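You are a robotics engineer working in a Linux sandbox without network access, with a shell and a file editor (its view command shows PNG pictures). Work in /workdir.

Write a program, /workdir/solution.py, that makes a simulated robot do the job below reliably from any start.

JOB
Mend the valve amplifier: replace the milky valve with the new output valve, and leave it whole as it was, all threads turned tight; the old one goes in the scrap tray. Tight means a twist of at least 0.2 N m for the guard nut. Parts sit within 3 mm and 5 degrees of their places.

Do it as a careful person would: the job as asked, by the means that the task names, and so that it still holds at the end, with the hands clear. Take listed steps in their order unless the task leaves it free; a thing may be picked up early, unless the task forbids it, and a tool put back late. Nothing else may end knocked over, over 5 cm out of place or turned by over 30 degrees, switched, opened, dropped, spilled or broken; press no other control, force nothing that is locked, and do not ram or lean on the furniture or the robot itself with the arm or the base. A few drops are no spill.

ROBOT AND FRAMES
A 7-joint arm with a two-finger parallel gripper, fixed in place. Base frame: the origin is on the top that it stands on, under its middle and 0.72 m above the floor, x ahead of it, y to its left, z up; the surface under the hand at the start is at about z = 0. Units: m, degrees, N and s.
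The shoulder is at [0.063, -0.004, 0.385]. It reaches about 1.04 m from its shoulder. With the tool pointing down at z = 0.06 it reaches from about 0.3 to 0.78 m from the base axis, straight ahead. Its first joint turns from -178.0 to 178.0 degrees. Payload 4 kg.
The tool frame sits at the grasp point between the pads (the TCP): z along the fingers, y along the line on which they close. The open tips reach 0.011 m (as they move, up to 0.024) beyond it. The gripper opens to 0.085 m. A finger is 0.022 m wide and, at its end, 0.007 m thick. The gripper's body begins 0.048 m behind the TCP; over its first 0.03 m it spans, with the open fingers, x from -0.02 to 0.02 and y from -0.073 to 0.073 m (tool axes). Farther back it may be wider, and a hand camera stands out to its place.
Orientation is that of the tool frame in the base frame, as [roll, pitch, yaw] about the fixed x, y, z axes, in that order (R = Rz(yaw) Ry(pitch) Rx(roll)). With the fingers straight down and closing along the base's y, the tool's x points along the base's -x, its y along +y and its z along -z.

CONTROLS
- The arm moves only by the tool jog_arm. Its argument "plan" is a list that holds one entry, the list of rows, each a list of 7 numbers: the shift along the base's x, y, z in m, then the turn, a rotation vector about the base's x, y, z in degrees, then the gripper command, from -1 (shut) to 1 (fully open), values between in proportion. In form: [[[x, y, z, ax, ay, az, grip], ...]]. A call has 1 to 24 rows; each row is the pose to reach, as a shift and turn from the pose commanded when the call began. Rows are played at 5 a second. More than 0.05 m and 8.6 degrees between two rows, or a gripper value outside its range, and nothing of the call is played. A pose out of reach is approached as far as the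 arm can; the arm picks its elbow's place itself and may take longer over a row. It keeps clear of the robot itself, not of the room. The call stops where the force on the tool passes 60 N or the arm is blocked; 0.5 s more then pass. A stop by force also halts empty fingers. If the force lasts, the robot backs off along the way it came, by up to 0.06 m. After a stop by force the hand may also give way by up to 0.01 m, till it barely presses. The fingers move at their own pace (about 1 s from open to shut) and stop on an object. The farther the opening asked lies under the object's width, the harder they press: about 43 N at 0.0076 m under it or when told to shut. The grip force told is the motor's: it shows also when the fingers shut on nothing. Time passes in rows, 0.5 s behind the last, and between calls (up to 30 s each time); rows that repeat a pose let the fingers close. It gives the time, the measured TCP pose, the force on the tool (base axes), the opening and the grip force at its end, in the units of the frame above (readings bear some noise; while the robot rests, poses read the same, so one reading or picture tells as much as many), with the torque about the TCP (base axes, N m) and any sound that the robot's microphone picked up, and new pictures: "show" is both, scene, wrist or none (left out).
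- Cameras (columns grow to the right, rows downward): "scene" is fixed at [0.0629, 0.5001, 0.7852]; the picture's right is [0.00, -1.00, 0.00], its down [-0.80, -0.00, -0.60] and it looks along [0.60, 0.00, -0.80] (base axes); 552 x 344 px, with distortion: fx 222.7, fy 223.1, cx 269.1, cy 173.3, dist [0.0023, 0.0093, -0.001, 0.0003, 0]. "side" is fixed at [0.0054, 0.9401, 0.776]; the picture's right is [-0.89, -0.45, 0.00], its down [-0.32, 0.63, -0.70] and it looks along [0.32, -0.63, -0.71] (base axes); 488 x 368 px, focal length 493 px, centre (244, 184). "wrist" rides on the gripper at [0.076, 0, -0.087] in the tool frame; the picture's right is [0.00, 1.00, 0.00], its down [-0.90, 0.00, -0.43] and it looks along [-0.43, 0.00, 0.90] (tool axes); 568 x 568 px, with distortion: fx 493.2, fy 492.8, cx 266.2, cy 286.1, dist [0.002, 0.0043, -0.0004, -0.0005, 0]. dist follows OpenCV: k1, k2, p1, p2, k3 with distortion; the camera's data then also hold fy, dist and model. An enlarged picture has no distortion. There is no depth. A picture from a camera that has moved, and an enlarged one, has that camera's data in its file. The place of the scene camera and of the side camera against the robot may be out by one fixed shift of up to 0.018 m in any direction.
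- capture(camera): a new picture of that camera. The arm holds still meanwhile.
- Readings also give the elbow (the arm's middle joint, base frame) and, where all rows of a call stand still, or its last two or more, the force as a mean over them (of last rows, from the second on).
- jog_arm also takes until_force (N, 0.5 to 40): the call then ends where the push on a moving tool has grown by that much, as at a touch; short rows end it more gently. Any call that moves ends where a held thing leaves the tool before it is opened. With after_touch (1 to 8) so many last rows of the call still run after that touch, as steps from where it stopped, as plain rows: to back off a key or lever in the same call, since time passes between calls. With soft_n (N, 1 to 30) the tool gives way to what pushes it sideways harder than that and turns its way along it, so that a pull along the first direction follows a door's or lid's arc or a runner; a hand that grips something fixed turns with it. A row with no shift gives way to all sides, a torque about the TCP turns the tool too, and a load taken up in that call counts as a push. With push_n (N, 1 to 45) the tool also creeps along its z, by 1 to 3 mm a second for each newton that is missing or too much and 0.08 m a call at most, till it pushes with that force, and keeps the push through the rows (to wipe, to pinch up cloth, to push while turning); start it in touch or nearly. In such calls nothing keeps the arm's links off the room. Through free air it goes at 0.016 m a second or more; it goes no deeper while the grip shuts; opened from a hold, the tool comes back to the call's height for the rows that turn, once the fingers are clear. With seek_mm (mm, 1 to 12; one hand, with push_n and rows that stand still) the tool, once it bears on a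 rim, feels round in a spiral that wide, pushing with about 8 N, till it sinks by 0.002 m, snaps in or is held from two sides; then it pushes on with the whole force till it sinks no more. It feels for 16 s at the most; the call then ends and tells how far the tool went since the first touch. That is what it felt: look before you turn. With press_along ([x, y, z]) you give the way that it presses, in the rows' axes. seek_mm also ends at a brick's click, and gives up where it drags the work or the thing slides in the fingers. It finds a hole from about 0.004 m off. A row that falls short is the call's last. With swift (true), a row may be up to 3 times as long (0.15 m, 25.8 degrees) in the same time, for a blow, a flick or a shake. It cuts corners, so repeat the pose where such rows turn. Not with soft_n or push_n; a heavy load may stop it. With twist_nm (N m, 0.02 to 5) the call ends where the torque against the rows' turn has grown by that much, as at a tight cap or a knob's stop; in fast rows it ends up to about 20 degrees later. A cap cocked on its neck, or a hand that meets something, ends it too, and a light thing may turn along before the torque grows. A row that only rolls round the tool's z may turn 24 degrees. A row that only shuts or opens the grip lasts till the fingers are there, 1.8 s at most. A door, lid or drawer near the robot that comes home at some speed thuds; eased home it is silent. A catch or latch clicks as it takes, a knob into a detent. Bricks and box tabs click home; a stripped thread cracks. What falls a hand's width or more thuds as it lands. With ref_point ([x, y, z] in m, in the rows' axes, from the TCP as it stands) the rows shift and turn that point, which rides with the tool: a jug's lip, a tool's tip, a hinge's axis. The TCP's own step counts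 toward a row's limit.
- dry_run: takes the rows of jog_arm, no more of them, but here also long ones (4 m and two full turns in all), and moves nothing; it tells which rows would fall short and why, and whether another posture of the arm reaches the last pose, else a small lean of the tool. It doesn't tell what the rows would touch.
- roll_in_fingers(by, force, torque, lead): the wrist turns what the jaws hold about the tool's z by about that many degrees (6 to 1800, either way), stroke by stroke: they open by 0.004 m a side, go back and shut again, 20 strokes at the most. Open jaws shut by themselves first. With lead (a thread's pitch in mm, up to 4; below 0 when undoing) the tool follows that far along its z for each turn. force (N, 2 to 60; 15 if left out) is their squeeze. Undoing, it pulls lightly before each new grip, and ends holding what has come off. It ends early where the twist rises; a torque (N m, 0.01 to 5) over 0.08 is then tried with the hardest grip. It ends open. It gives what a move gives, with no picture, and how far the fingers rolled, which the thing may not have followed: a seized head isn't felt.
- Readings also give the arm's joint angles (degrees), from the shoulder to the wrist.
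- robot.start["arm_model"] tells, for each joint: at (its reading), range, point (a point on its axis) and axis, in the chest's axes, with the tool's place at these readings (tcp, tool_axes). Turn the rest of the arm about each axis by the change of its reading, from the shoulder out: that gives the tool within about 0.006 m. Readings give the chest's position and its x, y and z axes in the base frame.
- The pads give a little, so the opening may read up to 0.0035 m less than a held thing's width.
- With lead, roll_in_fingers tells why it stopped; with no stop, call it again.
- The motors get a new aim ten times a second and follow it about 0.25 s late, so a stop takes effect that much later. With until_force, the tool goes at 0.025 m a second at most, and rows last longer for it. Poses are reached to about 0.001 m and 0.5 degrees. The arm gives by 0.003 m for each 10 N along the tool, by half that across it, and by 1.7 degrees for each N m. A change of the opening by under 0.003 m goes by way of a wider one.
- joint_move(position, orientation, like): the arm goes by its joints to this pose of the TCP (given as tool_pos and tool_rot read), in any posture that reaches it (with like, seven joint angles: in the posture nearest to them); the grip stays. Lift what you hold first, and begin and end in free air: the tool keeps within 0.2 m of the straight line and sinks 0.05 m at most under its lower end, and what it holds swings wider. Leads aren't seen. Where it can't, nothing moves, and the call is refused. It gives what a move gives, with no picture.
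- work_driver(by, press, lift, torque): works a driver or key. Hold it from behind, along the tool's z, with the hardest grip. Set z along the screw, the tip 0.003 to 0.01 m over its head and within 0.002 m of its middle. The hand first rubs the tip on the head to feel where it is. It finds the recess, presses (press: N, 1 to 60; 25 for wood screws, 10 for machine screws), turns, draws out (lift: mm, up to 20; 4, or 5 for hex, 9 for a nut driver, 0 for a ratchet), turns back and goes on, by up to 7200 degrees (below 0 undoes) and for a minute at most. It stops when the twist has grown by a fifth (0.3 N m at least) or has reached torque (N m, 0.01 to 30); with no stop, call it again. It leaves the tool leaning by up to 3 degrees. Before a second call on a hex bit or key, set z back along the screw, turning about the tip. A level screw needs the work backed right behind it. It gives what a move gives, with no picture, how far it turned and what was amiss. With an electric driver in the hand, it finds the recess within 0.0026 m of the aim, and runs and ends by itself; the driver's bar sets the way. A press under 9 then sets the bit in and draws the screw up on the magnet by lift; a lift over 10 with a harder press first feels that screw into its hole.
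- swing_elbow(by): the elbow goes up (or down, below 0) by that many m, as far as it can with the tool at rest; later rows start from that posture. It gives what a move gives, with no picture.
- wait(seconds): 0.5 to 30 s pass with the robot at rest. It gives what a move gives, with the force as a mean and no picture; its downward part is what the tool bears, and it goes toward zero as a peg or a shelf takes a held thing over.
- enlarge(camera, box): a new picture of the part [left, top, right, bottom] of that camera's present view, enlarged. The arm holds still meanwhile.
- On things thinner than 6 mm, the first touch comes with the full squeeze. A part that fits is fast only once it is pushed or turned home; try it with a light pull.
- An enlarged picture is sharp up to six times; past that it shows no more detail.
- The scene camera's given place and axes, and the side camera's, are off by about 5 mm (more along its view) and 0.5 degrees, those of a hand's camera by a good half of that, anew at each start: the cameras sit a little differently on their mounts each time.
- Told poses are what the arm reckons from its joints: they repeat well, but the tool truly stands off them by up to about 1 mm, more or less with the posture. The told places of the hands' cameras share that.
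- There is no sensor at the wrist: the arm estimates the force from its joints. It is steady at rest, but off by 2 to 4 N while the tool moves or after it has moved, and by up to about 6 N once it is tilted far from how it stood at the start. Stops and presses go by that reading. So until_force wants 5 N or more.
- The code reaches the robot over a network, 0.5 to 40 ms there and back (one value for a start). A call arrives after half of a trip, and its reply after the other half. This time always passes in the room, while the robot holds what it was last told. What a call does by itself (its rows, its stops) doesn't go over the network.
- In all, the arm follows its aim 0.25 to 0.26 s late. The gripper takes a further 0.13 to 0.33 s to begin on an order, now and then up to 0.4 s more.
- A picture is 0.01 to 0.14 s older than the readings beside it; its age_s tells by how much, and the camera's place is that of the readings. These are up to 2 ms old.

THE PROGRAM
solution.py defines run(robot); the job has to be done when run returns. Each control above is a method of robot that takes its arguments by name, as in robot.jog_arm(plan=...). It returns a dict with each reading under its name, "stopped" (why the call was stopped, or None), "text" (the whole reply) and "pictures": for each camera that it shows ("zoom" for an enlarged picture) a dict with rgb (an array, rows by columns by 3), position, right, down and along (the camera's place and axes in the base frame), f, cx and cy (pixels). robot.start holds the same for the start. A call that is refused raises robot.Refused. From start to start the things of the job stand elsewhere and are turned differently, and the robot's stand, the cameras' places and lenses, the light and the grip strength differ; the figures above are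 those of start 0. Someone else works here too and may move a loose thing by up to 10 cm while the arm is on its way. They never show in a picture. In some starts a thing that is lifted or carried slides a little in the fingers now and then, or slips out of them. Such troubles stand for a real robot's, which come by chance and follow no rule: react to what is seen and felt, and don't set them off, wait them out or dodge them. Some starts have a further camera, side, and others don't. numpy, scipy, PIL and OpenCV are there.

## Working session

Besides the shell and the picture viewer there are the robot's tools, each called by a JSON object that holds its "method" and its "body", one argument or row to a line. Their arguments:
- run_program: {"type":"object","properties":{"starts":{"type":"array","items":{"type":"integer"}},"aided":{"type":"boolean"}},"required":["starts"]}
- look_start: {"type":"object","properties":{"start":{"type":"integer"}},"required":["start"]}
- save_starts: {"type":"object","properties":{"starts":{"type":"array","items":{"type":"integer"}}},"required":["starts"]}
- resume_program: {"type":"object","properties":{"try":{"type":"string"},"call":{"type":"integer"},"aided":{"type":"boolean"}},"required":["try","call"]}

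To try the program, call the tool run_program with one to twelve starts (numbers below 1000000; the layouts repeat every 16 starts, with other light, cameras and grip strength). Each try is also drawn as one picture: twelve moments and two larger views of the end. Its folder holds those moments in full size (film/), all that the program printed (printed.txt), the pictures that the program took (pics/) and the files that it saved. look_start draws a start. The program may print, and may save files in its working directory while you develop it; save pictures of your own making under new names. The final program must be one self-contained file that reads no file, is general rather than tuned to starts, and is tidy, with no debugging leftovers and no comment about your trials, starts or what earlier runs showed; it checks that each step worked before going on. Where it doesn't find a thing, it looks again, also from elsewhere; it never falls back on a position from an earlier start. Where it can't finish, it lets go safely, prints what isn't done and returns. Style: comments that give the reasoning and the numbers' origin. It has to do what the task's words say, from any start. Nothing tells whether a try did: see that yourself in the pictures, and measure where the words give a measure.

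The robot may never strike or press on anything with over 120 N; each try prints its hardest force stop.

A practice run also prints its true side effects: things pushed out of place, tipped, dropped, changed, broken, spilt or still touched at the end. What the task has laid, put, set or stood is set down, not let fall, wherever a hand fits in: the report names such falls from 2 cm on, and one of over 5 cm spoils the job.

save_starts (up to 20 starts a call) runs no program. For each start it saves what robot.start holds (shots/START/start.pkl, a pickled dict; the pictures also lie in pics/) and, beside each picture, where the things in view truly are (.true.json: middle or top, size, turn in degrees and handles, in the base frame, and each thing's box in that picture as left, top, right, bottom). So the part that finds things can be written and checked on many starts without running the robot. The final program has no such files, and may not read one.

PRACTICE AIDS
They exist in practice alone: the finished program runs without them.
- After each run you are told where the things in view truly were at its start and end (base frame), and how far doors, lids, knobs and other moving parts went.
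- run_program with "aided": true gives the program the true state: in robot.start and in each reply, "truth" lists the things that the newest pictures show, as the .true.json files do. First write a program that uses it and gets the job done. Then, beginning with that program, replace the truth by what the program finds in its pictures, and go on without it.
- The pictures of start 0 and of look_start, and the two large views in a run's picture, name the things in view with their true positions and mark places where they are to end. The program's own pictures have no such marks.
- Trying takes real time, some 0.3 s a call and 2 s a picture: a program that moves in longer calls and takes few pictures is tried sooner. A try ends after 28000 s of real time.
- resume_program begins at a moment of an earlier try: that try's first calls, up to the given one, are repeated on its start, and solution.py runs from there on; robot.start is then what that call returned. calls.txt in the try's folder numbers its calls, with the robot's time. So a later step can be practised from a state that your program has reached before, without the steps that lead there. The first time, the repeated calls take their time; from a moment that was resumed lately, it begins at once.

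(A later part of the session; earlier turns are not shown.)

```bash
cd /workdir && sed -n 1,340p src/p6_job.py
```

```text
# ---------------------------------------------------------------- handling any part

class Bench:
    """Finds the amplifier, and finds, picks up and lays down loose parts about it."""

    def __init__(self, robot):
        self.hand = Hand(robot)
        self.amp = np.eye(4)    # the amplifier's frame
        self.front = None       # a picture of the table in front of it
        self.bare = None        # which of that picture's pixels show bare table

    def settle_amplifier(self, amp):
        self.amp = amp
        self.hand.solids.update(bench_solids(amp))

    def settle(self, part, at):
        """Note where a part lies."""
        part.pose, part.astray = at, False
        part.near = part.centre()
        self.hand.solids[part.name] = part.solid()

    # ---- finding

    def views_of_room(self):
        """The pictures of the start, then pictures from high over the table all round."""
        robot = self.hand.robot
        yield [View(picture) for picture in robot.start["pictures"].values()]
        for side in (0, 45, -45, 80, -90):
            with suppress(Failure):
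                self.hand.travel(downward(0.5 * level(side) + 0.5 * Z, side))
            yield [self.hand.look(), View(robot.capture(camera="scene")["pictures"]["scene"])]

    def locate_amplifier(self):
        """Find it roughly, then exactly by its guard.  Seeing the guard from three sides also
        tells how the hand camera sits on its mount."""
        hand = self.hand
        for views in self.views_of_room():
            score, amp = max(map(spot_amplifier, views), key=lambda found: found[0])
            if score < 0.45:
                continue
            self.settle_amplifier(amp)
            view = hand.look_down_on(place(amp, GUARD_TOP * Z), 0.32)
            if view is None:
                continue
            places = place(amp, square(0.05, 0.004) + GUARD_TOP * Z)
            score, guard = spot_guard(view, places, azimuth(amp[:3, 0]) + np.arange(-8, 9, 2), True)
            if score < 0.6:
                continue
            self.settle_amplifier(shifted(guard, -GUARD_TOP * Z))
            views = [view]
            for side in azimuth(guard[:3, 0]) + np.array([90, 180, 270]):
                tool = downward(guard[:3, 3] + 0.105 * Z + 0.02 * level(side), side)
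                if hand.easiest([(0, tool)], FULL_OPENING) is not None:
                    hand.travel(tool)
                    views.append(hand.look())
            guard, mount, share = fit(
                views, [-view.yellowness() for view in views], guard_outline, guard,
                (0.005, 0.005, 0, 0, 0, 1), (0.005, 0.004, 0.003, 0.002, 0.0012, 0.001),
                mount_spread=(0.003, 0.003, 0.004, 0.4, 0.4, 0.4))
            if share > 0.5:
                hand.mount = mount
                return self.settle_amplifier(shifted(guard, -GUARD_TOP * Z))
        raise Failure("the amplifier is nowhere to be seen")

    def resting_places(self, centre, radius, floors):
        """A grid of points round a centre, each on the highest of these floors that is there."""
        points = centre * [1, 1, 0] + square(radius, 0.006) - Z
        for solid in (self.hand.solids[name] for name in floors if name in self.hand.solids):
            over = solid.distances(points * [1, 1, 0] + (solid.top - 0.001) * Z) < 0
            points[over, 2] = np.maximum(points[over, 2], solid.top)
        return points[points[:, 2] >= 0]

    def survey(self, near, shelves=(), but=()):
        """Pictures from above a point, then from ever farther round it.  Each is given for the
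        floors and for each shelf, without the known things that stand on them, together with
        the resting places that it shows: first the near ones, then all."""
        hand = self.hand
        for centre in near + np.vstack([np.zeros(3), 0.15 * ring(6), 0.35 * ring(10)]):
            centre[2] = self.resting_places(centre, 0.01, (*FLOORS, *shelves))[:, 2].max()
            whole = hand.look_down_on(centre)
            if whole is None:
                continue
            for radius, floors in product((0.03, 0.15), [*[(name,) for name in shelves], FLOORS]):
                places = self.resting_places(centre, radius, floors)
                if len(places):
                    view = whole.without([hand.solids[name] for name in hand.lower(hand.solids, 0.3)
                                          if name not in (*floors, *but)], places[:, 2].min())
                    yield view, places[view.lookup(view.clear, view.pixels(places))[1]]

    def find(self, part):
        """Look for a part.  One that was last above the amplifier may lie on it.  If no picture
        leaves it beyond doubt, the best match of all is tried."""
        self.hand.solids.pop(part.name, None)
        best = (part.sure - 0.1, None)
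        for view, places in self.survey(part.near, self.hand.lower(SHELVES, part.near[2] + 0.01)):
            best = max(best, part.spot(view, places + part.rest * Z), key=lambda found: found[0])
            if best[0] > part.sure:
                break
        if best[1] is None:
            raise Failure(f"the {part.name} is nowhere to be seen")
        self.settle(part, best[1])

    # ---- picking up

    def close_on(self, part, opening=SHUT):
        """Shut the fingers on a part.  Raises Lost, with them open, unless they read its width."""
        hand = self.hand
        hand.grip(opening)
        if not part.widths[0] < hand.width < part.widths[1]:
            hand.grip(part.opening)
            part.astray = True
            raise Lost(f"the fingers missed the {part.name}")
        hand.part, hand.held = part, inverse(hand.tool) @ part.pose
        x, _, z, origin = hand.held[:3].T
        if abs(z[1]) < 0.5:  # the pads draw its axis into the plane midway between them
            across = np.cross(Y, z) * np.copysign(1, np.cross(Y, z) @ x)
            hand.held = frame(origin * [1, 0, 1], z * [1, 0, 1], across)
        hand.solids.pop(part.name, None)

    def reach_for(self, part, grasp):
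        """Come down on a grasp and shut the fingers.  Raises Lost if the part isn't there."""
        if self.hand.feel(grasp) > 0.004:
            part.astray = True
            raise Lost(f"the fingers landed on something by the {part.name}")
        self.close_on(part)

    def touching(self, part):
        """The names of a part and of the shelves under it, which the fingers may come close to."""
        return (part.name, *self.hand.lower(SHELVES, part.bottom() + 0.002))

    def confirm(self, part):
        """Look again from above for a part that can't be made out from its grasp, as in glare.
        Tells whether it lies as it did; if so, what is known of which side is up is kept."""
        believed, centre = part.pose, part.centre()
        self.find(part)
        same = (np.linalg.norm(part.centre() - centre) < 0.004
                and abs(part.pose[:3, 2] @ believed[:3, 2]) > 0.9)
        if same:
            self.settle(part, shifted(believed, part.centre() - centre))
        return same

    def approach(self, part):
        """Bring the hand over a part that lies loose, and give the grasp.  Since the part may
        have been moved, it is looked at once more from there, and looked for if it is gone."""
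        hand, confirmed = self.hand, False
        for attempt in range(10):
            if part.astray:
                self.find(part)
            grasp = hand.easiest(part.grasps(), part.opening, but=self.touching(part))
            if grasp is None:
                self.nudge(part, attempt)
                continue
            hand.grip(part.opening)
            hand.travel(shifted(grasp, HOVER * Z))
            seen = part.pose if confirmed else part.sight(hand)
            if seen is None:
                confirmed = self.confirm(part)
                continue
            confirmed = False
            grasp = seen @ inverse(part.pose) @ grasp
            self.settle(part, seen)
            if hand.easiest([(0, grasp)], part.opening, 0, self.touching(part)) is not None:
                hand.glide(shifted(grasp, HOVER * Z))
                return grasp
        raise Failure(f"the fingers can't get at the {part.name}")

    def take_hold(self, part):
        self.reach_for(part, self.approach(part))

    def rise(self):
        """Go straight up out of a tight place."""
        if self.hand.feel(shifted(self.hand.aim, HOVER * Z), force=15, stride=0.005) > 0.01:
            raise Failure("the hand is caught")

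    def rake(self, part, way, length):
        """The pose from which the shut fingers can push a part this way and this far, with
        nothing in their way or the part's, to where there is a grasp; or None."""
        hand, touching = self.hand, self.touching(part)
        but = (*touching, *hand.lower(FLOORS, part.bottom() + 0.002))
        stroke = [pose(s * way) for s in span(0, length, 0.01)]
        rooms = [hand.clearance(T @ part.pose, part.skin, but) for T in stroke]
        grasps = [(cost, stroke[-1] @ grasp) for cost, grasp in part.grasps()]
        if (min(rooms) < min(rooms[0] - 0.002, 0.002)
                or hand.easiest(grasps, part.opening, 0.008, touching) is None):
            return None
        rear = part.centre() - np.ptp(place(part.pose, part.skin) @ way) / 2 * way
        skin, across, choices = hand_skin(SHUT), np.cross(Z, way), []
        for lean, side, face, aside in product((5, 15, 25, 35, 45), range(0, 360, 30),
                                               (0, 25, -25, 180, 155, 205), (0, 1, -1, 2, -2)):
            tool = frame(rear - RUN_UP * way + 0.004 * aside * across,
                         place(pose(turn=lean * level(side)), -Z), level(azimuth(across) + face))
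            tool = tool @ pose(-fingertip(SHUT) * Z)
            tool[2, 3] += part.bottom() + 0.003 - place(tool, skin)[:, 2].min()
            choices.append((2 * lean + 20 * abs(aside) + 40 * (face % 180 > 0), tool))
        stroke.append(pose((length + 0.02) * way))
        return hand.easiest(choices, SHUT, but=touching[1:], allowed=lambda tool: all(
            hand.clearance(T @ tool, skin, but) > 0.003 for T in stroke))

    def nudge(self, part, attempt):
        """Push a part that the fingers can't get round to where they can.  Each attempt
        prefers another way."""
        hand = self.hand
        axes = [*part.pose[:3, 2::-1].T, *self.amp[:3, :2].T]
        ways = [unit(side * axis * [1, 1, 0]) for axis in axes if abs(axis[2]) < 0.5
                for side in (1, -1)]
        for length, way in product((0.04, 0.07, 0.1), np.roll(ways, -attempt, axis=0)):
            tool = self.rake(part, way, length)
            if tool is not None:
                hand.grip(SHUT)
                hand.travel(shifted(tool, HOVER * Z))
                if hand.feel(tool) < 0.004:
                    # The fingers' backs stand about 15 mm ahead of their middle.
                    hand.feel(shifted(tool, (RUN_UP - 0.015 + length) * way), force=8)
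                    hand.glide(shifted(hand.aim, -0.012 * way))
                self.rise()
                part.near, part.astray = part.centre() + length * way, True
                return
        raise Failure(f"the fingers can't get at the {part.name}")

    # ---- laying down

    def open_hand(self, at):
        """Let go of the part held, which rests at this pose."""
        hand = self.hand
        part, hand.part = hand.part, None
        self.settle(part, at)
        hand.grip(part.opening)

    def set_down(self, tool):
        """Lower the part held until it rests, and let go.  Tells whether the place was free."""
        hand = self.hand
        lying = tool @ hand.held
        hand.travel(shifted(tool, HOVER * Z))
        hand.held = hand.part.measure(hand)
        if hand.easiest([(0, lying @ inverse(hand.held))], hand.part.opening) is not None:
            tool = lying @ inverse(hand.held)  # it may have slid in the fingers
            hand.glide(shifted(tool, HOVER * Z))
        free = hand.feel(shifted(tool, -0.02 * Z)) < 0.02 + 0.018
        if free:
            self.open_hand(lying)
        self.rise()
        return free

    def is_free(self, lying):
        """Whether the part held would lie on bare table at this pose, well away from the rest."""
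        skin = self.hand.part.skin
        bare, clear = self.front.lookup(self.bare, self.front.pixels(place(lying, 1.2 * skin)))
        return (bare & clear).all() and self.hand.clearance(lying, skin, ("table",)) > 0.025

    def park(self):
        """Lay the part held on the table in front of the board."""
        hand, part = self.hand, self.hand.part
        wanted = place(self.amp, part.parking)
        points = place(self.amp, patch((-0.32, 0.12), (-0.32, -0.14), 0, 0.02))
        lyings = part.lyings(hand.held, azimuth(self.amp[:3, 0]), hand.outward(wanted))
        choices = [(1000 * np.linalg.norm(point - wanted), shifted(tool, point))
                   for tool in lyings @ inverse(hand.held) for point in points]
        for _ in range(4):
            tool = hand.easiest(choices, part.opening, least=0.015,
                                allowed=lambda tool: self.is_free(tool @ hand.held))
            if tool is None:
                break
            if self.set_down(tool):
                return
            choices = [c for c in choices if np.linalg.norm(gap(c[1], tool)[0]) > 0.06]
        raise Failure(f"there is no free place for the {part.name}")

    def persist(self, attempt):
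        """Do something; each time its part is lost, get clear and begin it again."""
        for _ in range(20):
            try:
                return attempt()
            except Lost as trouble:
                print(f"Trying again: {trouble}.")
                self.rise()
        raise Failure("it keeps going wrong")


# ---------------------------------------------------------------- the job

class Job(Bench):
    """The steps of the repair."""

    def __init__(self, robot):
        super().__init__(robot)
        self.nuts = []
        self.guard = self.old = self.new = None
        self.home = None    # the guard's pose on its studs
        self.tray = None    # the scrap tray's frame
        self.socket = None  # a valve's pose in the milky one's socket

    def take_stock(self):
        """Find all that the job needs before anything is taken apart."""
        self.locate_amplifier()
        self.home = self.amp @ pose(GUARD_TOP * Z)
        self.guard = Guard("guard", self.home)
        self.nuts = [Nut(f"{k} nut", self.home, x) for k, x in zip(("first", "second"), STUDS_X)]
        for part in (*self.nuts, self.guard):
            self.settle(part, part.pose)
        self.settle_tray(self.amp @ pose((*TRAY_AT, 0)))
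        self.new = Valve("new valve", self.amp @ pose((*STAND_AT, 0)))  # the search begins here
        self.find(self.new)
        self.front = self.hand.look_down_on(place(self.amp, (-0.1, -0.19, 0)), 0.42)
        if self.front is None:
            raise Failure("the table in front of the amplifier is out of reach")
        image = self.front.unblackness()  # shade takes off up to 0.4, a thing or the floor over 1
        self.bare = image > np.median(image) - 0.7

    # ---- nuts

    def over_stud(self, nut, turn):
        """Bring the hand over a nut's stud, turned this far from the middle of its range.  Gives
        the tool's pose for the nut when it is fully home."""
        hand, top = self.hand, nut.seat[:3, 3]
        tool = downward(top + nut.grip_height * Z, hand.outward(top))
        hand.travel(shifted(tool, HOVER * Z))
        hand.spin(turn)
        return turned(tool, turn * Z)

    def stroke(self, nut, angle):
        """Turn the nut held, following its thread; a positive angle undoes it.  At the thread's
        end it is drawn up with about 5 N, or it would drop back in turn after turn."""
        nut.undone += angle / 360
        self.hand.spin(angle, NUT_PITCH * angle / 360 + 0.0015 * (nut.undone >= NUT_TURNS))

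    def regrip(self, nut, angle, opening=SHUT):
        """Let go of a nut on its thread, turn the hand back by this angle, and grip it again."""
        self.open_hand(nut.on_thread())
        self.hand.spin(angle, nut.pose[2, 3] + nut.grip_height - self.hand.aim[2, 3])
        self.close_on(nut, opening)

    def nut_holds(self):
        """Pull lightly on the nut held.  If it isn't on its thread, it comes 12 mm up."""
        before = self.hand.aim
        if self.hand.feel(shifted(before, 0.012 * Z), force=6, stride=0.002) < 0.006:
            return False
        self.hand.move(before)
        return True

    def unscrew(self, nut):
```

```bash
cd /workdir && sed -n 340,660p src/p6_job.py
```

```text
    def unscrew(self, nut):
        self.settle(nut, nut.on_thread())
        self.hand.grip(nut.opening)
        home = self.over_stud(nut, -STROKE / 2)
        self.reach_for(nut, shifted(home, nut.undone * NUT_PITCH * Z))
        for _ in range(2 * NUT_TURNS * 360 // STROKE):
            self.stroke(nut, STROKE)
            if nut.undone >= NUT_TURNS:
                nut.undone = None
                if not self.nut_holds():
                    return
                nut.undone = NUT_TURNS - STROKE / 360
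            self.regrip(nut, -STROKE)
        raise Failure(f"the {nut.name} doesn't come off")

    def is_on_stud(self, nut):
        """Whether a nut is on its stud; one that slips just over it drops back onto the thread."""
        if nut.astray:
            self.find(nut)
            if np.linalg.norm(gap(nut.pose, nut.seat)[0]) > 0.006:
                nut.undone = None
            elif nut.undone is None:
                nut.undone = NUT_TURNS
        return nut.undone is not None

    def take_off_nut(self, k):
        nut = self.nuts[k]
        if self.is_on_stud(nut):
            self.unscrew(nut)
        else:
            self.take_hold(nut)
            self.rise()
        self.park_nut(nut)

    def park_nut(self, nut):
        """It may topple as it is let go, so it is looked for before it is next gripped."""
        self.park()
        nut.astray = True

    def feels_upright(self, nut, grasp):
        """Set the fingertips on a nut's head, on either side of where its collar may be.  If the
        collar is up, they go deeper by its 4 mm; if the nut is askew, they stop higher."""
        hand = self.hand
        hand.grip(0.019)
        height = hand.feel(grasp, force=6) + nut.tip_height
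        hand.glide(shifted(grasp, 0.02 * Z))
        hand.grip(nut.opening)
        if height < (NUT_HEAD + NUT_HEIGHT) / 2:
            self.settle(nut, nut.pose @ pose(-NUT_HEIGHT * Z, 180 * X))
            raise Lost(f"the {nut.name} lies upside down")
        return height < NUT_HEIGHT + 0.0025

    def lift_nut_upright(self, nut):
        """A nut that can't be gripped upright and square is laid down more nearly so."""
        if self.is_on_stud(nut):
            return self.unscrew(nut)
        grasp = self.approach(nut)
        upright = (min(nut.pose[2, 2], -grasp[2, 2]) > 0.99
                   and np.hypot(*gap(grasp, nut.pose)[0][:2]) < 0.001
                   and self.feels_upright(nut, grasp))
        self.reach_for(nut, grasp)
        self.rise()
        if not upright:
            self.park_nut(nut)
            raise Lost(f"the {nut.name} had to be laid upright")

    def start_nut(self, nut):
        """Set the nut held on its stud and give it a first stroke.  Tells whether it took."""
        hand = self.hand
        self.over_stud(nut, STROKE / 2)
        if hand.width < nut.head_width:  # it has twisted in the fingers
            return False
        entry = shifted(nut.seat, NUT_TURNS * NUT_PITCH * Z)
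        tool = shifted(hand.aim, gap(hand.aim @ hand.held, entry)[0])
        # It drops onto the stud from up to 1 mm off; it is least sure to be central along the pads.
        for x, y in 0.0013 * np.array([(0, 0), (1, 0), (-1, 0), (0, 1), (0, -1), (2, 0), (-2, 0)]):
            hand.glide(shifted(tool @ pose((x, y, 0)), 0.01 * Z))
            hand.feel(shifted(tool @ pose((x, y, 0)), -0.008 * Z), force=6, stride=0.002)
            hand.move(shifted(hand.aim, -0.0015 * Z))  # the arm gives: this presses with 5 N
            hand.spin(-STROKE, -NUT_PITCH * STROKE / 360)
            hand.move(shifted(hand.aim, 0.0015 * Z))
            if self.nut_holds():
                nut.undone = NUT_TURNS - STROKE / 360
                return True
            hand.spin(STROKE)
        return False

    def tighten(self, nut):
        """Turn a nut that is nearly home till it resists.  The torque reading may be 0.15 N m
        out, so twice the 0.2 N m that counts as tight is asked."""
        hand = self.hand
        self.open_hand(nut.seat)
        hand.spin(STROKE / 2)
        for _ in range(3):
            if "rose to the torque" in hand.roll(by=720, force=20, torque=0.4, lead=1000 * NUT_PITCH):
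                nut.undone = 0
                return
        raise Failure(f"the {nut.name} doesn't get tight")

    def put_on_nut(self, k):
        nut = self.nuts[k]
        self.lift_nut_upright(nut)
        if not self.start_nut(nut):
            self.park_nut(nut)
            raise Lost(f"the {nut.name} didn't take on its thread")
        while nut.undone > 1:  # all but the last turn, with a light grip that can't strip the thread
            self.regrip(nut, STROKE, 0.02)
            self.stroke(nut, -STROKE)
        self.tighten(nut)
        self.rise()

    # ---- guard

    def take_off_guard(self):
        """Its place is noted as the camera sees it from the grasp, as it will again at the end."""
        hand, guard = self.hand, self.guard
        self.take_hold(guard)
        hand.held = guard.measure(hand)
        shift, turn = gap(self.home, hand.tool @ hand.held)
        if np.linalg.norm(shift) < 0.003 and np.linalg.norm(turn) < 2:
            self.home = hand.tool @ hand.held
        self.rise()
        self.park()

    def put_on_guard(self):
        hand, guard = self.hand, self.guard
        self.take_hold(guard)
        self.rise()
        # It fits either way round, but goes back as it was if the arm can do that.
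        ends = [(5 * yaw, turned(self.home, yaw * Z) @ inverse(hand.held)) for yaw in (0, 180)]
        tool = hand.easiest(ends, guard.opening)
        if tool is None:
            raise Failure("the guard's place is out of reach")
        home = tool @ hand.held
        hand.travel(shifted(tool, HOVER * Z))
        for _ in range(6):
            hand.held = guard.measure(hand)
            tool = home @ inverse(hand.held)
            hand.glide(shifted(tool, 0.02 * Z))
            # On the studs' tips it stands 8 mm or more too high.
            if hand.feel(shifted(tool, -0.005 * Z)) > 0.005 + 0.003:
                hand.seek(0.003, 10)
            if hand.tool[2, 3] < tool[2, 3] + 0.003:
                self.open_hand(home)
                self.rise()
                seen = guard.sight(hand)
                if seen is None or np.linalg.norm(gap(seen, home)[0]) > 0.004:
                    raise Lost("the guard doesn't sit in its place")
                return
            hand.glide(shifted(hand.aim, 0.015 * Z))
        self.park()
        raise Lost("the guard didn't go over its studs")

    # ---- valves

    def domes(self):
        """How light the top of what stands in each socket is."""
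        height = VALVE_SEAT + VALVE_LENGTH
        view = self.hand.look_down_on(place(self.amp, height * Z), 0.2)
        if view is None:
            raise Failure("the valves can't be seen")
        top = square(0.007, 0.001) + (height - 0.002) * Z
        return {x: np.median(view.lookup(view.light(), view.pixels(place(self.amp, top + x * X)))[0])
                for x in SOCKETS_X}

    def find_milky_valve(self):
        """A sound valve has a dark mirror in its dome; where air has got in, that turns white."""
        domes = self.domes()
        x = max(domes, key=domes.get)
        if domes[x] < sorted(domes.values())[1] + 0.3:
            raise Failure("no valve looks milky")
        self.socket = self.amp @ pose((x, 0, VALVE_SEAT), 90 * Z)
        self.old = Valve("milky valve", self.socket)
        del self.hand.solids["valve", x]
        self.settle(self.old, self.socket)

    def at_socket(self, valve, held):
        """The tool's pose with a valve, held so, home in the socket; None if there is no room.
        The hand comes from the front, between the other two valves."""
        seats = [(abs(yaw), turned(self.socket, yaw * Z) @ inverse(held)) for yaw in range(-10, 11, 5)]
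        return self.hand.easiest(seats, valve.opening, 0.001, (valve.name,))

    def pull(self, valve):
        hand = self.hand
        self.settle(valve, self.socket)
        grasp = self.at_socket(valve, inverse(Valve.grasp(70)))
        if grasp is None:
            raise Failure("the socket is out of reach")
        hand.grip(valve.opening)
        hand.travel(shifted(grasp, (HOVER + 0.02) * Z))
        try:
            self.reach_for(valve, grasp)
        except Lost:
            valve.near = valve.near - 0.04 * self.amp[:3, 1]
            raise
        hand.move(shifted(hand.aim, 0.025 * Z), 0.002, until_force=35)  # it takes some 12 N
        if hand.tool[2, 3] < grasp[2, 3] + 0.015:
            raise Failure(f"the {valve.name} doesn't come out")

    def lift_valve(self, valve):
        """A valve that was last in or over the socket is felt for there first.  One that slides
        half of the way out of the fingers as it is lifted is put back and gripped anew."""
        hand = self.hand
        if np.linalg.norm((valve.near - self.socket[:3, 3])[:2]) < 0.015:
            self.pull(valve)
            return self.rise()
        for may_regrip in (True, True, False):
            self.take_hold(valve)
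            grasp = hand.aim
            self.rise()
            held = valve.measure(hand)
            slid = (place(held, valve.middle) - place(hand.held, valve.middle))[2] > 0.005
            if not (slid and may_regrip and self.set_down(grasp)):
                hand.held = held
                return

    def settle_tray(self, tray):
        self.tray = tray
        self.hand.solids.update(tray_solids(tray))

    def find_tray(self):
        inside = (*tray_solids(self.tray), self.old.name)
        for view, places in self.survey(self.tray[:3, 3], but=inside):
            score, tray = spot_tray(view, places * [1, 1, 0])
            if score > 0.7:
                return self.settle_tray(tray)
        raise Failure("the scrap tray is nowhere to be seen")

    def scrap_milky_valve(self):
        hand, valve = self.hand, self.old
        self.lift_valve(valve)
        floor = place(self.tray, TRAY_FLOOR * Z)
        lyings = [shifted(valve.lying(yaw), floor) for yaw in range(0, 360, 15)]
        tool = hand.easiest([(0, T @ inverse(hand.held)) for T in lyings
                             if hand.clearance(T, valve.skin, FLOORS) > 0.006], valve.opening)
        if tool is None or not self.set_down(tool):
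            self.park()
        self.find_tray()
        self.find(valve)
        if (np.abs(place(inverse(self.tray), valve.centre())[:2]) > TRAY_HALF).any():
            raise Lost("the milky valve isn't in the tray")

    def plug_in_new_valve(self):
        hand, valve = self.hand, self.new
        self.lift_valve(valve)
        tool = self.at_socket(valve, hand.held)
        if tool is None or hand.width > 2 * GLASS_RADIUS + 0.001:
            self.park()
            raise Lost("the new valve has to be gripped another way")
        hand.travel(shifted(tool, (HOVER + 0.02) * Z))
        hand.held = valve.measure(hand)
        tool = self.at_socket(valve, hand.held)
        if tool is not None:
            hand.glide(shifted(tool, HOVER * Z))
            hand.heard = ""
            # On top of the socket it stands 12 mm high; in it, 4 mm, till some 13 N snap it home.
            if hand.feel(shifted(tool, -0.005 * Z)) > 0.005 + 0.008:
                hand.seek(0.006, 20)
            if "snap" not in hand.heard:
                hand.move(shifted(hand.aim, -0.012 * Z), 0.001, until_force=22)
            if "snap" in hand.heard:
                hand.move(shifted(hand.aim, (hand.tool[2, 3] - hand.aim[2, 3]) * Z))
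                self.open_hand(self.socket)
                return self.rise()
        self.rise()
        self.park()
        raise Lost("the new valve didn't snap into its socket")

    # ---- the whole

    def withdraw(self):
        """Leave the hand high over the amplifier, clear of everything."""
        self.hand.look_down_on(place(self.amp, GUARD_TOP * Z), 0.32)

    def give_up(self):
        """Lay the part held aside, or else let go of it where it rests, and get the hand clear."""
        hand = self.hand
        troubles = (Failure, Lost, hand.robot.Refused)
        with suppress(*troubles):
            if hand.part is not None:
                self.rise()
                self.park()
        with suppress(*troubles):
            if hand.part is not None:
                hand.feel(shifted(hand.aim, -hand.aim[2, 3] * Z))
                self.open_hand(hand.tool @ hand.held)
        with suppress(*troubles):
            self.rise()
            self.withdraw()

    def steps(self):
        """The order is that of the leaflet behind the amplifier."""
        return [("find the amplifier and the new valve", self.take_stock),
                ("take off the first nut", partial(self.take_off_nut, 0)),
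                ("take off the second nut", partial(self.take_off_nut, 1)),
                ("take off the guard", self.take_off_guard),
                ("find the milky valve", self.find_milky_valve),
                ("find the scrap tray", self.find_tray),
                ("put the milky valve in the scrap tray", self.scrap_milky_valve),
                ("plug in the new valve", self.plug_in_new_valve),
                ("put the guard back", self.put_on_guard),
                ("tighten the second nut", partial(self.put_on_nut, 1)),
                ("tighten the first nut", partial(self.put_on_nut, 0)),
                ("withdraw the hand", self.withdraw)]


def run(robot):
    job = Job(robot)
    steps = job.steps()
    for k, (name, step) in enumerate(steps):
        try:
            job.persist(step)
        except (Failure, Lost, robot.Refused) as trouble:
            print(f"Could not {name}: {trouble}.")
            print("Not done:", "; ".join(name for name, _ in steps[k:]))
            return job.give_up()
    print("The amplifier is mended.")
```

```bash
cd /workdir && cat src/p5_parts.py; cat dev/mk.py; cat /tmp/ed.py
```

```text
# ---------------------------------------------------------------- the loose parts

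class Part:
    """A loose part: where it was last known to be, and how it is found and gripped.

    Each kind of part tells:
        skin, middle   points on it and its middle, in its own frame
        rest           how high that frame lies over what the part lies on
        opening        how far the fingers open for it
        widths         between which widths they read when they hold it
        sure           the score that a spot must pass to be this part
        parking        where it is best laid aside, in the amplifier's frame
        lyings         the poses in which it may be laid down at the origin
    """

    def __init__(self, name, at):
        self.name = name
        self.pose = at              # where it last lay
        self.near = self.centre()   # where it last was, lying or carried
        self.astray = False         # whether it has to be looked for

    def centre(self):
        return place(self.pose, self.middle)

    def bottom(self):
        return place(self.pose, self.skin)[:, 2].min()

    def solid(self):
        return Solid(self.pose, *zip(self.skin.min(0), self.skin.max(0)))

    def measure(self, hand):
        """Its pose in the tool frame, as far as the hand camera can tell it."""
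        return hand.held


class Nut(Part):
    skin = np.vstack([tube_skin(NUT_RADIUS, (-NUT_HEAD, 0), 0.005),
                      tube_skin(COLLAR_RADIUS, (-NUT_HEIGHT, -NUT_HEAD), 0.005)])
    middle = -NUT_HEAD / 2 * Z
    rest = NUT_HEIGHT
    opening = 0.036
    widths = (0.007, 0.031)     # from across the head's faces to across its corners
    head_width = 0.022          # over this, the fingers hold the head by its knurled rim
    sure = 0.75
    grip_height = fingertip(0.026) - NUT_HEAD - 0.0005  # on its stud, the pads just cover the head
    tip_height = 0.0015         # when it lies loose, they end this far over the floor
    leans = (0, 20, -20, 42, -42)   # any farther forward, and the camera would touch the floor
    far_lean = 65                   # backward, the hand's body would from here on

    def __init__(self, name, home, x):
        self.seat = home @ pose((x, 0, NUT_HEIGHT))     # its pose when it is fully home
        self.undone = 0     # how many turns it is from there, or None when it is off its thread
        # The way there is short, and doesn't pass over the new valve, which a nut could break.
        self.parking = (min(x, -0.02), -0.16, 0)
        super().__init__(name, self.seat)

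    def on_thread(self):
        return shifted(self.seat, self.undone * NUT_PITCH * Z)

    def is_flat(self):
        return abs(self.pose[2, 2]) > 0.9

    def spot(self, view, places):
        return spot_nut(view, places)

    def sight(self, hand):
        """Its pose as seen from just above the grasp, or None if it isn't there."""
        view = hand.look(self.centre(), 0.04)
        image = view.unblackness()
        score, seen = match_nut(view, image, self.pose)
        if score < self.sure - 0.1:
            return None
        if self.is_flat():
            seen, _, _ = fit([view], [image], nut_outline, seen, (0.003, 0.003, 0, 0, 0, 0),
                             (0.003, 0.002, 0.001, 0.0007))
        return seen

    def grasps(self):
        """The more nearly the fingers come at its top face, the more nearly upright they can
        lay it down.  Whatever their lean, the pads reach almost to the floor at its middle,
        or a little to one side where it lies against a wall."""
        axis, grasps = self.pose[:3, 2], []
        yaws = azimuth(axis) + np.arange(0, 360, 15 if self.is_flat() else 90)
        for yaw, lean, aside in product(yaws, (*self.leans, self.far_lean), (0, 0.006, -0.006)):
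            back = np.copysign(PAD_HALF, lean) * level(2 * lean)[0] + aside
            corner = self.centre() - back * level(yaw)
            corner[2] = self.bottom() + self.tip_height
            tool = leaning(corner, yaw, lean)
            askew = np.degrees(np.arccos(np.clip(-tool[:3, 2] @ axis, -1, 1)))
            by_faces = abs(tool[:3, 1] @ axis)  # held so, it can be moved but not turned over
            grasps.append((6 * askew + 2 * abs(lean) + 200 * (lean == self.far_lean)
                           + 200 * (aside != 0) + 400 * by_faces, tool))
        return grasps

    def lyings(self, held, along, outward):
        """As nearly upright as the hand can lean, so that even one that lay upside down comes
        right in two goes: first onto its rim, then onto its collar."""
        lean = max(self.leans, key=lambda lean: round((leaning(0 * Z, 0, lean) @ held)[2, 2], 2))
        T = leaning(0.001 * Z, 0, lean) @ held
        T = shifted(T, [*-T[:2, 3], max(0, -place(T, self.skin)[:, 2].min())])
        return [pose(turn=yaw * Z) @ T for yaw in outward + np.arange(0, 360, 45)]


class Guard(Part):
    skin = box_skin(*np.outer(GUARD_HALF, [-1, 1]), (-GUARD_DEPTH, 0), 0.01)
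    middle = -GUARD_DEPTH / 2 * Z
    rest = GUARD_DEPTH
    opening = 0.068
    widths = (0.046, 0.053)
    sure = 0.55
    parking = (-0.1, -0.24, 0)
    grip_height = fingertip(0.05) - GUARD_DEPTH + 0.003  # the tips end 3 mm above its edges

    def lyings(self, held, along, outward):
        return [pose(self.rest * Z, (along + yaw) * Z) for yaw in (0, 180)]

    def spot(self, view, places):
        score, T = spot_guard(view, places, np.arange(0, 180, 10))
        return score, T if T[:3, 0] @ self.pose[:3, 0] > 0 else turned(T, 180 * Z)

    def fit(self, view, guess, spread):
        """Its pose from its edges, or None if too few of them are where they should be."""
        T, _, share = fit([view], [-view.yellowness()], guard_outline, guess, spread,
                          (0.006, 0.004, 0.003, 0.002, 0.0012, 0.001))
        return T if share > 0.45 else None

    def sight(self, hand):
        return self.fit(hand.look(), self.pose, (0.005, 0.005, 0.002, 1, 2, 2))

    def measure(self, hand):
        seen = self.fit(hand.look(), hand.tool @ hand.held, (0.005, 0.001, 0.003, 0.5, 4, 0.5))
        return hand.held if seen is None else inverse(hand.tool) @ seen

    def grasps(self):
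        return [(0, self.pose @ frame(self.grip_height * Z, -Z, side * X)) for side in (1, -1)]


class Valve(Part):
    skin = np.vstack([tube_skin(0.01, (0, BASE_SPAN[0]), 0.006),
                      tube_skin(BASE_RADIUS, (BASE_SPAN[0], VALVE_LENGTH), 0.006)])
    middle = VALVE_LENGTH / 2 * Z
    rest = (BASE_RADIUS + GLASS_RADIUS) / 2
    opening = 0.039
    widths = (0.026, 0.034)
    sure = 0.55
    parking = (-0.22, -0.18, 0)

    def lying(self, yaw):
        return frame(self.rest * Z - VALVE_LENGTH / 2 * level(yaw), level(yaw), -Z)

    def lyings(self, held, along, outward):
        return [self.lying(outward + yaw) for yaw in (180, 135, 225, 100, 260)]

    def spot(self, view, places):
        return spot_valve(view, places)

    def sight(self, hand):
        score, seen = spot_valve(hand.look(), self.centre() + square(0.012, 0.004))
        return seen if score > self.sure and seen[:3, 2] @ self.pose[:3, 2] > 0.95 else None

    def measure(self, hand):
        guess = hand.tool @ hand.held
        view = hand.look(place(guess, 0.03 * Z), 0.045)
        seen, _, share = fit([view], [view.warmth()], valve_outline, guess,
                             (0.004, 0.001, 0.006, 0.5, 5, 0),
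                             (0.008, 0.005, 0.003, 0.002, 0.001, 0.0007))
        if share < 0.4:
            return hand.held
        # The picture tells the place along the axis well, but the depth between the pads only
        # to 3 mm and the lean to 3 degrees; within that, the grasp tells them better.
        shift, turn = gap(np.eye(4), inverse(guess) @ seen)
        if abs(shift[0]) < 0.003 and abs(turn[1]) < 3:
            return hand.held @ pose(shift[2] * Z)
        return inverse(hand.tool) @ seen

    @staticmethod
    def grasp(lean, along=GLASS_MIDDLE, roll=0):
        """The tool's pose in the valve's frame: it comes along x, `lean` degrees off the valve's
        axis, with the camera over the base, and the tips' lowest corner 11 mm past the axis.
        Rolled about that axis one tip goes lower, so then they go less deep."""
        c, s, _ = level(lean)
        depth = 0.011 - 0.02 * abs(level(roll)[1])
        back = fingertip(0.03) * s + PAD_HALF * abs(c) - depth
        return pose(turn=roll * Z) @ frame((along + back * c / s) * Z - back * X,
                                           s * X - c * Z, -s * Z - c * X)

    def grasps(self):
        """First those across the glass, with which it goes between the other valves and lies
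        flat in the tray; then any that lifts it, to lay it down where such a grasp fits."""
        good = [(3 * abs(lean - 70) + 3 * abs(roll) + 3000 * abs(along - GLASS_MIDDLE),
                 self.pose @ self.grasp(lean, along, roll))
                for lean, roll, along in product((60, 65, 70, 80), (0, 10, -10),
                                                 (0.05, GLASS_MIDDLE, 0.064))]
        ends = (np.eye(4), pose(VALVE_LENGTH * Z, 180 * X))
        other = [(200 + abs(lean - 90) + 3 * abs(roll) + 1000 * abs(along - VALVE_LENGTH / 2),
                  self.pose @ end @ self.grasp(lean, along, roll))
                 for lean, roll, along, end in product(range(45, 121, 15), range(-20, 21, 10),
                                                       span(0.022, 0.067, 0.012), ends)]
        return good + other


#!/usr/bin/env python3
# mk.py [final] | [run=DIR first=K] [last=K] [skip=a,b] [extra=file]
import sys,glob,base64,pickle
a=dict(x.split('=') if '=' in x else (x,1) for x in sys.argv[1:])
s=''.join(open(f).read() for f in sorted(glob.glob('/workdir/src/p*.py')))
if 'final' not in a:
    s+=open('/workdir/dev/wrap.py').read()+'\n'+open('/workdir/dev/main.py').read()
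    if 'run' in a:
        b=open(f"/workdir/runs/{a['run']}/state{a['first']}.pk",'rb').read()
        s+=f"\nSTATE={base64.b64encode(b)!r}\nFIRST={a['first']}\n"; print('resume at call',pickle.loads(b)['ncall'])
    if 'last' in a: s+=f"\nLAST={a['last']}\n"
    if 'skip' in a: s+=f"\nSKIP=({a['skip']},)\n"
    if 'extra' in a: s+='\n'+open(a['extra']).read()
open('/workdir/solution.py','w').write(s)
compile(s,'solution.py','exec'); print(len(s.splitlines()),'lines')
import re
def sub(f,a,b):
    p='/workdir/src/'+f; s=open(p).read()
    assert s.count(a)==1,(f,s.count(a),a[:60])
    open(p,'w').write(s.replace(a,b))
def between(f,a,b,new):
    p='/workdir/src/'+f; s=open(p).read()
    assert s.count(a)==1,(f,s.count(a),a[:60])
    i=s.index(a); j=s.index(b,i+1) if b else len(s)
    open(p,'w').write(s[:i]+new+s[j:])
```

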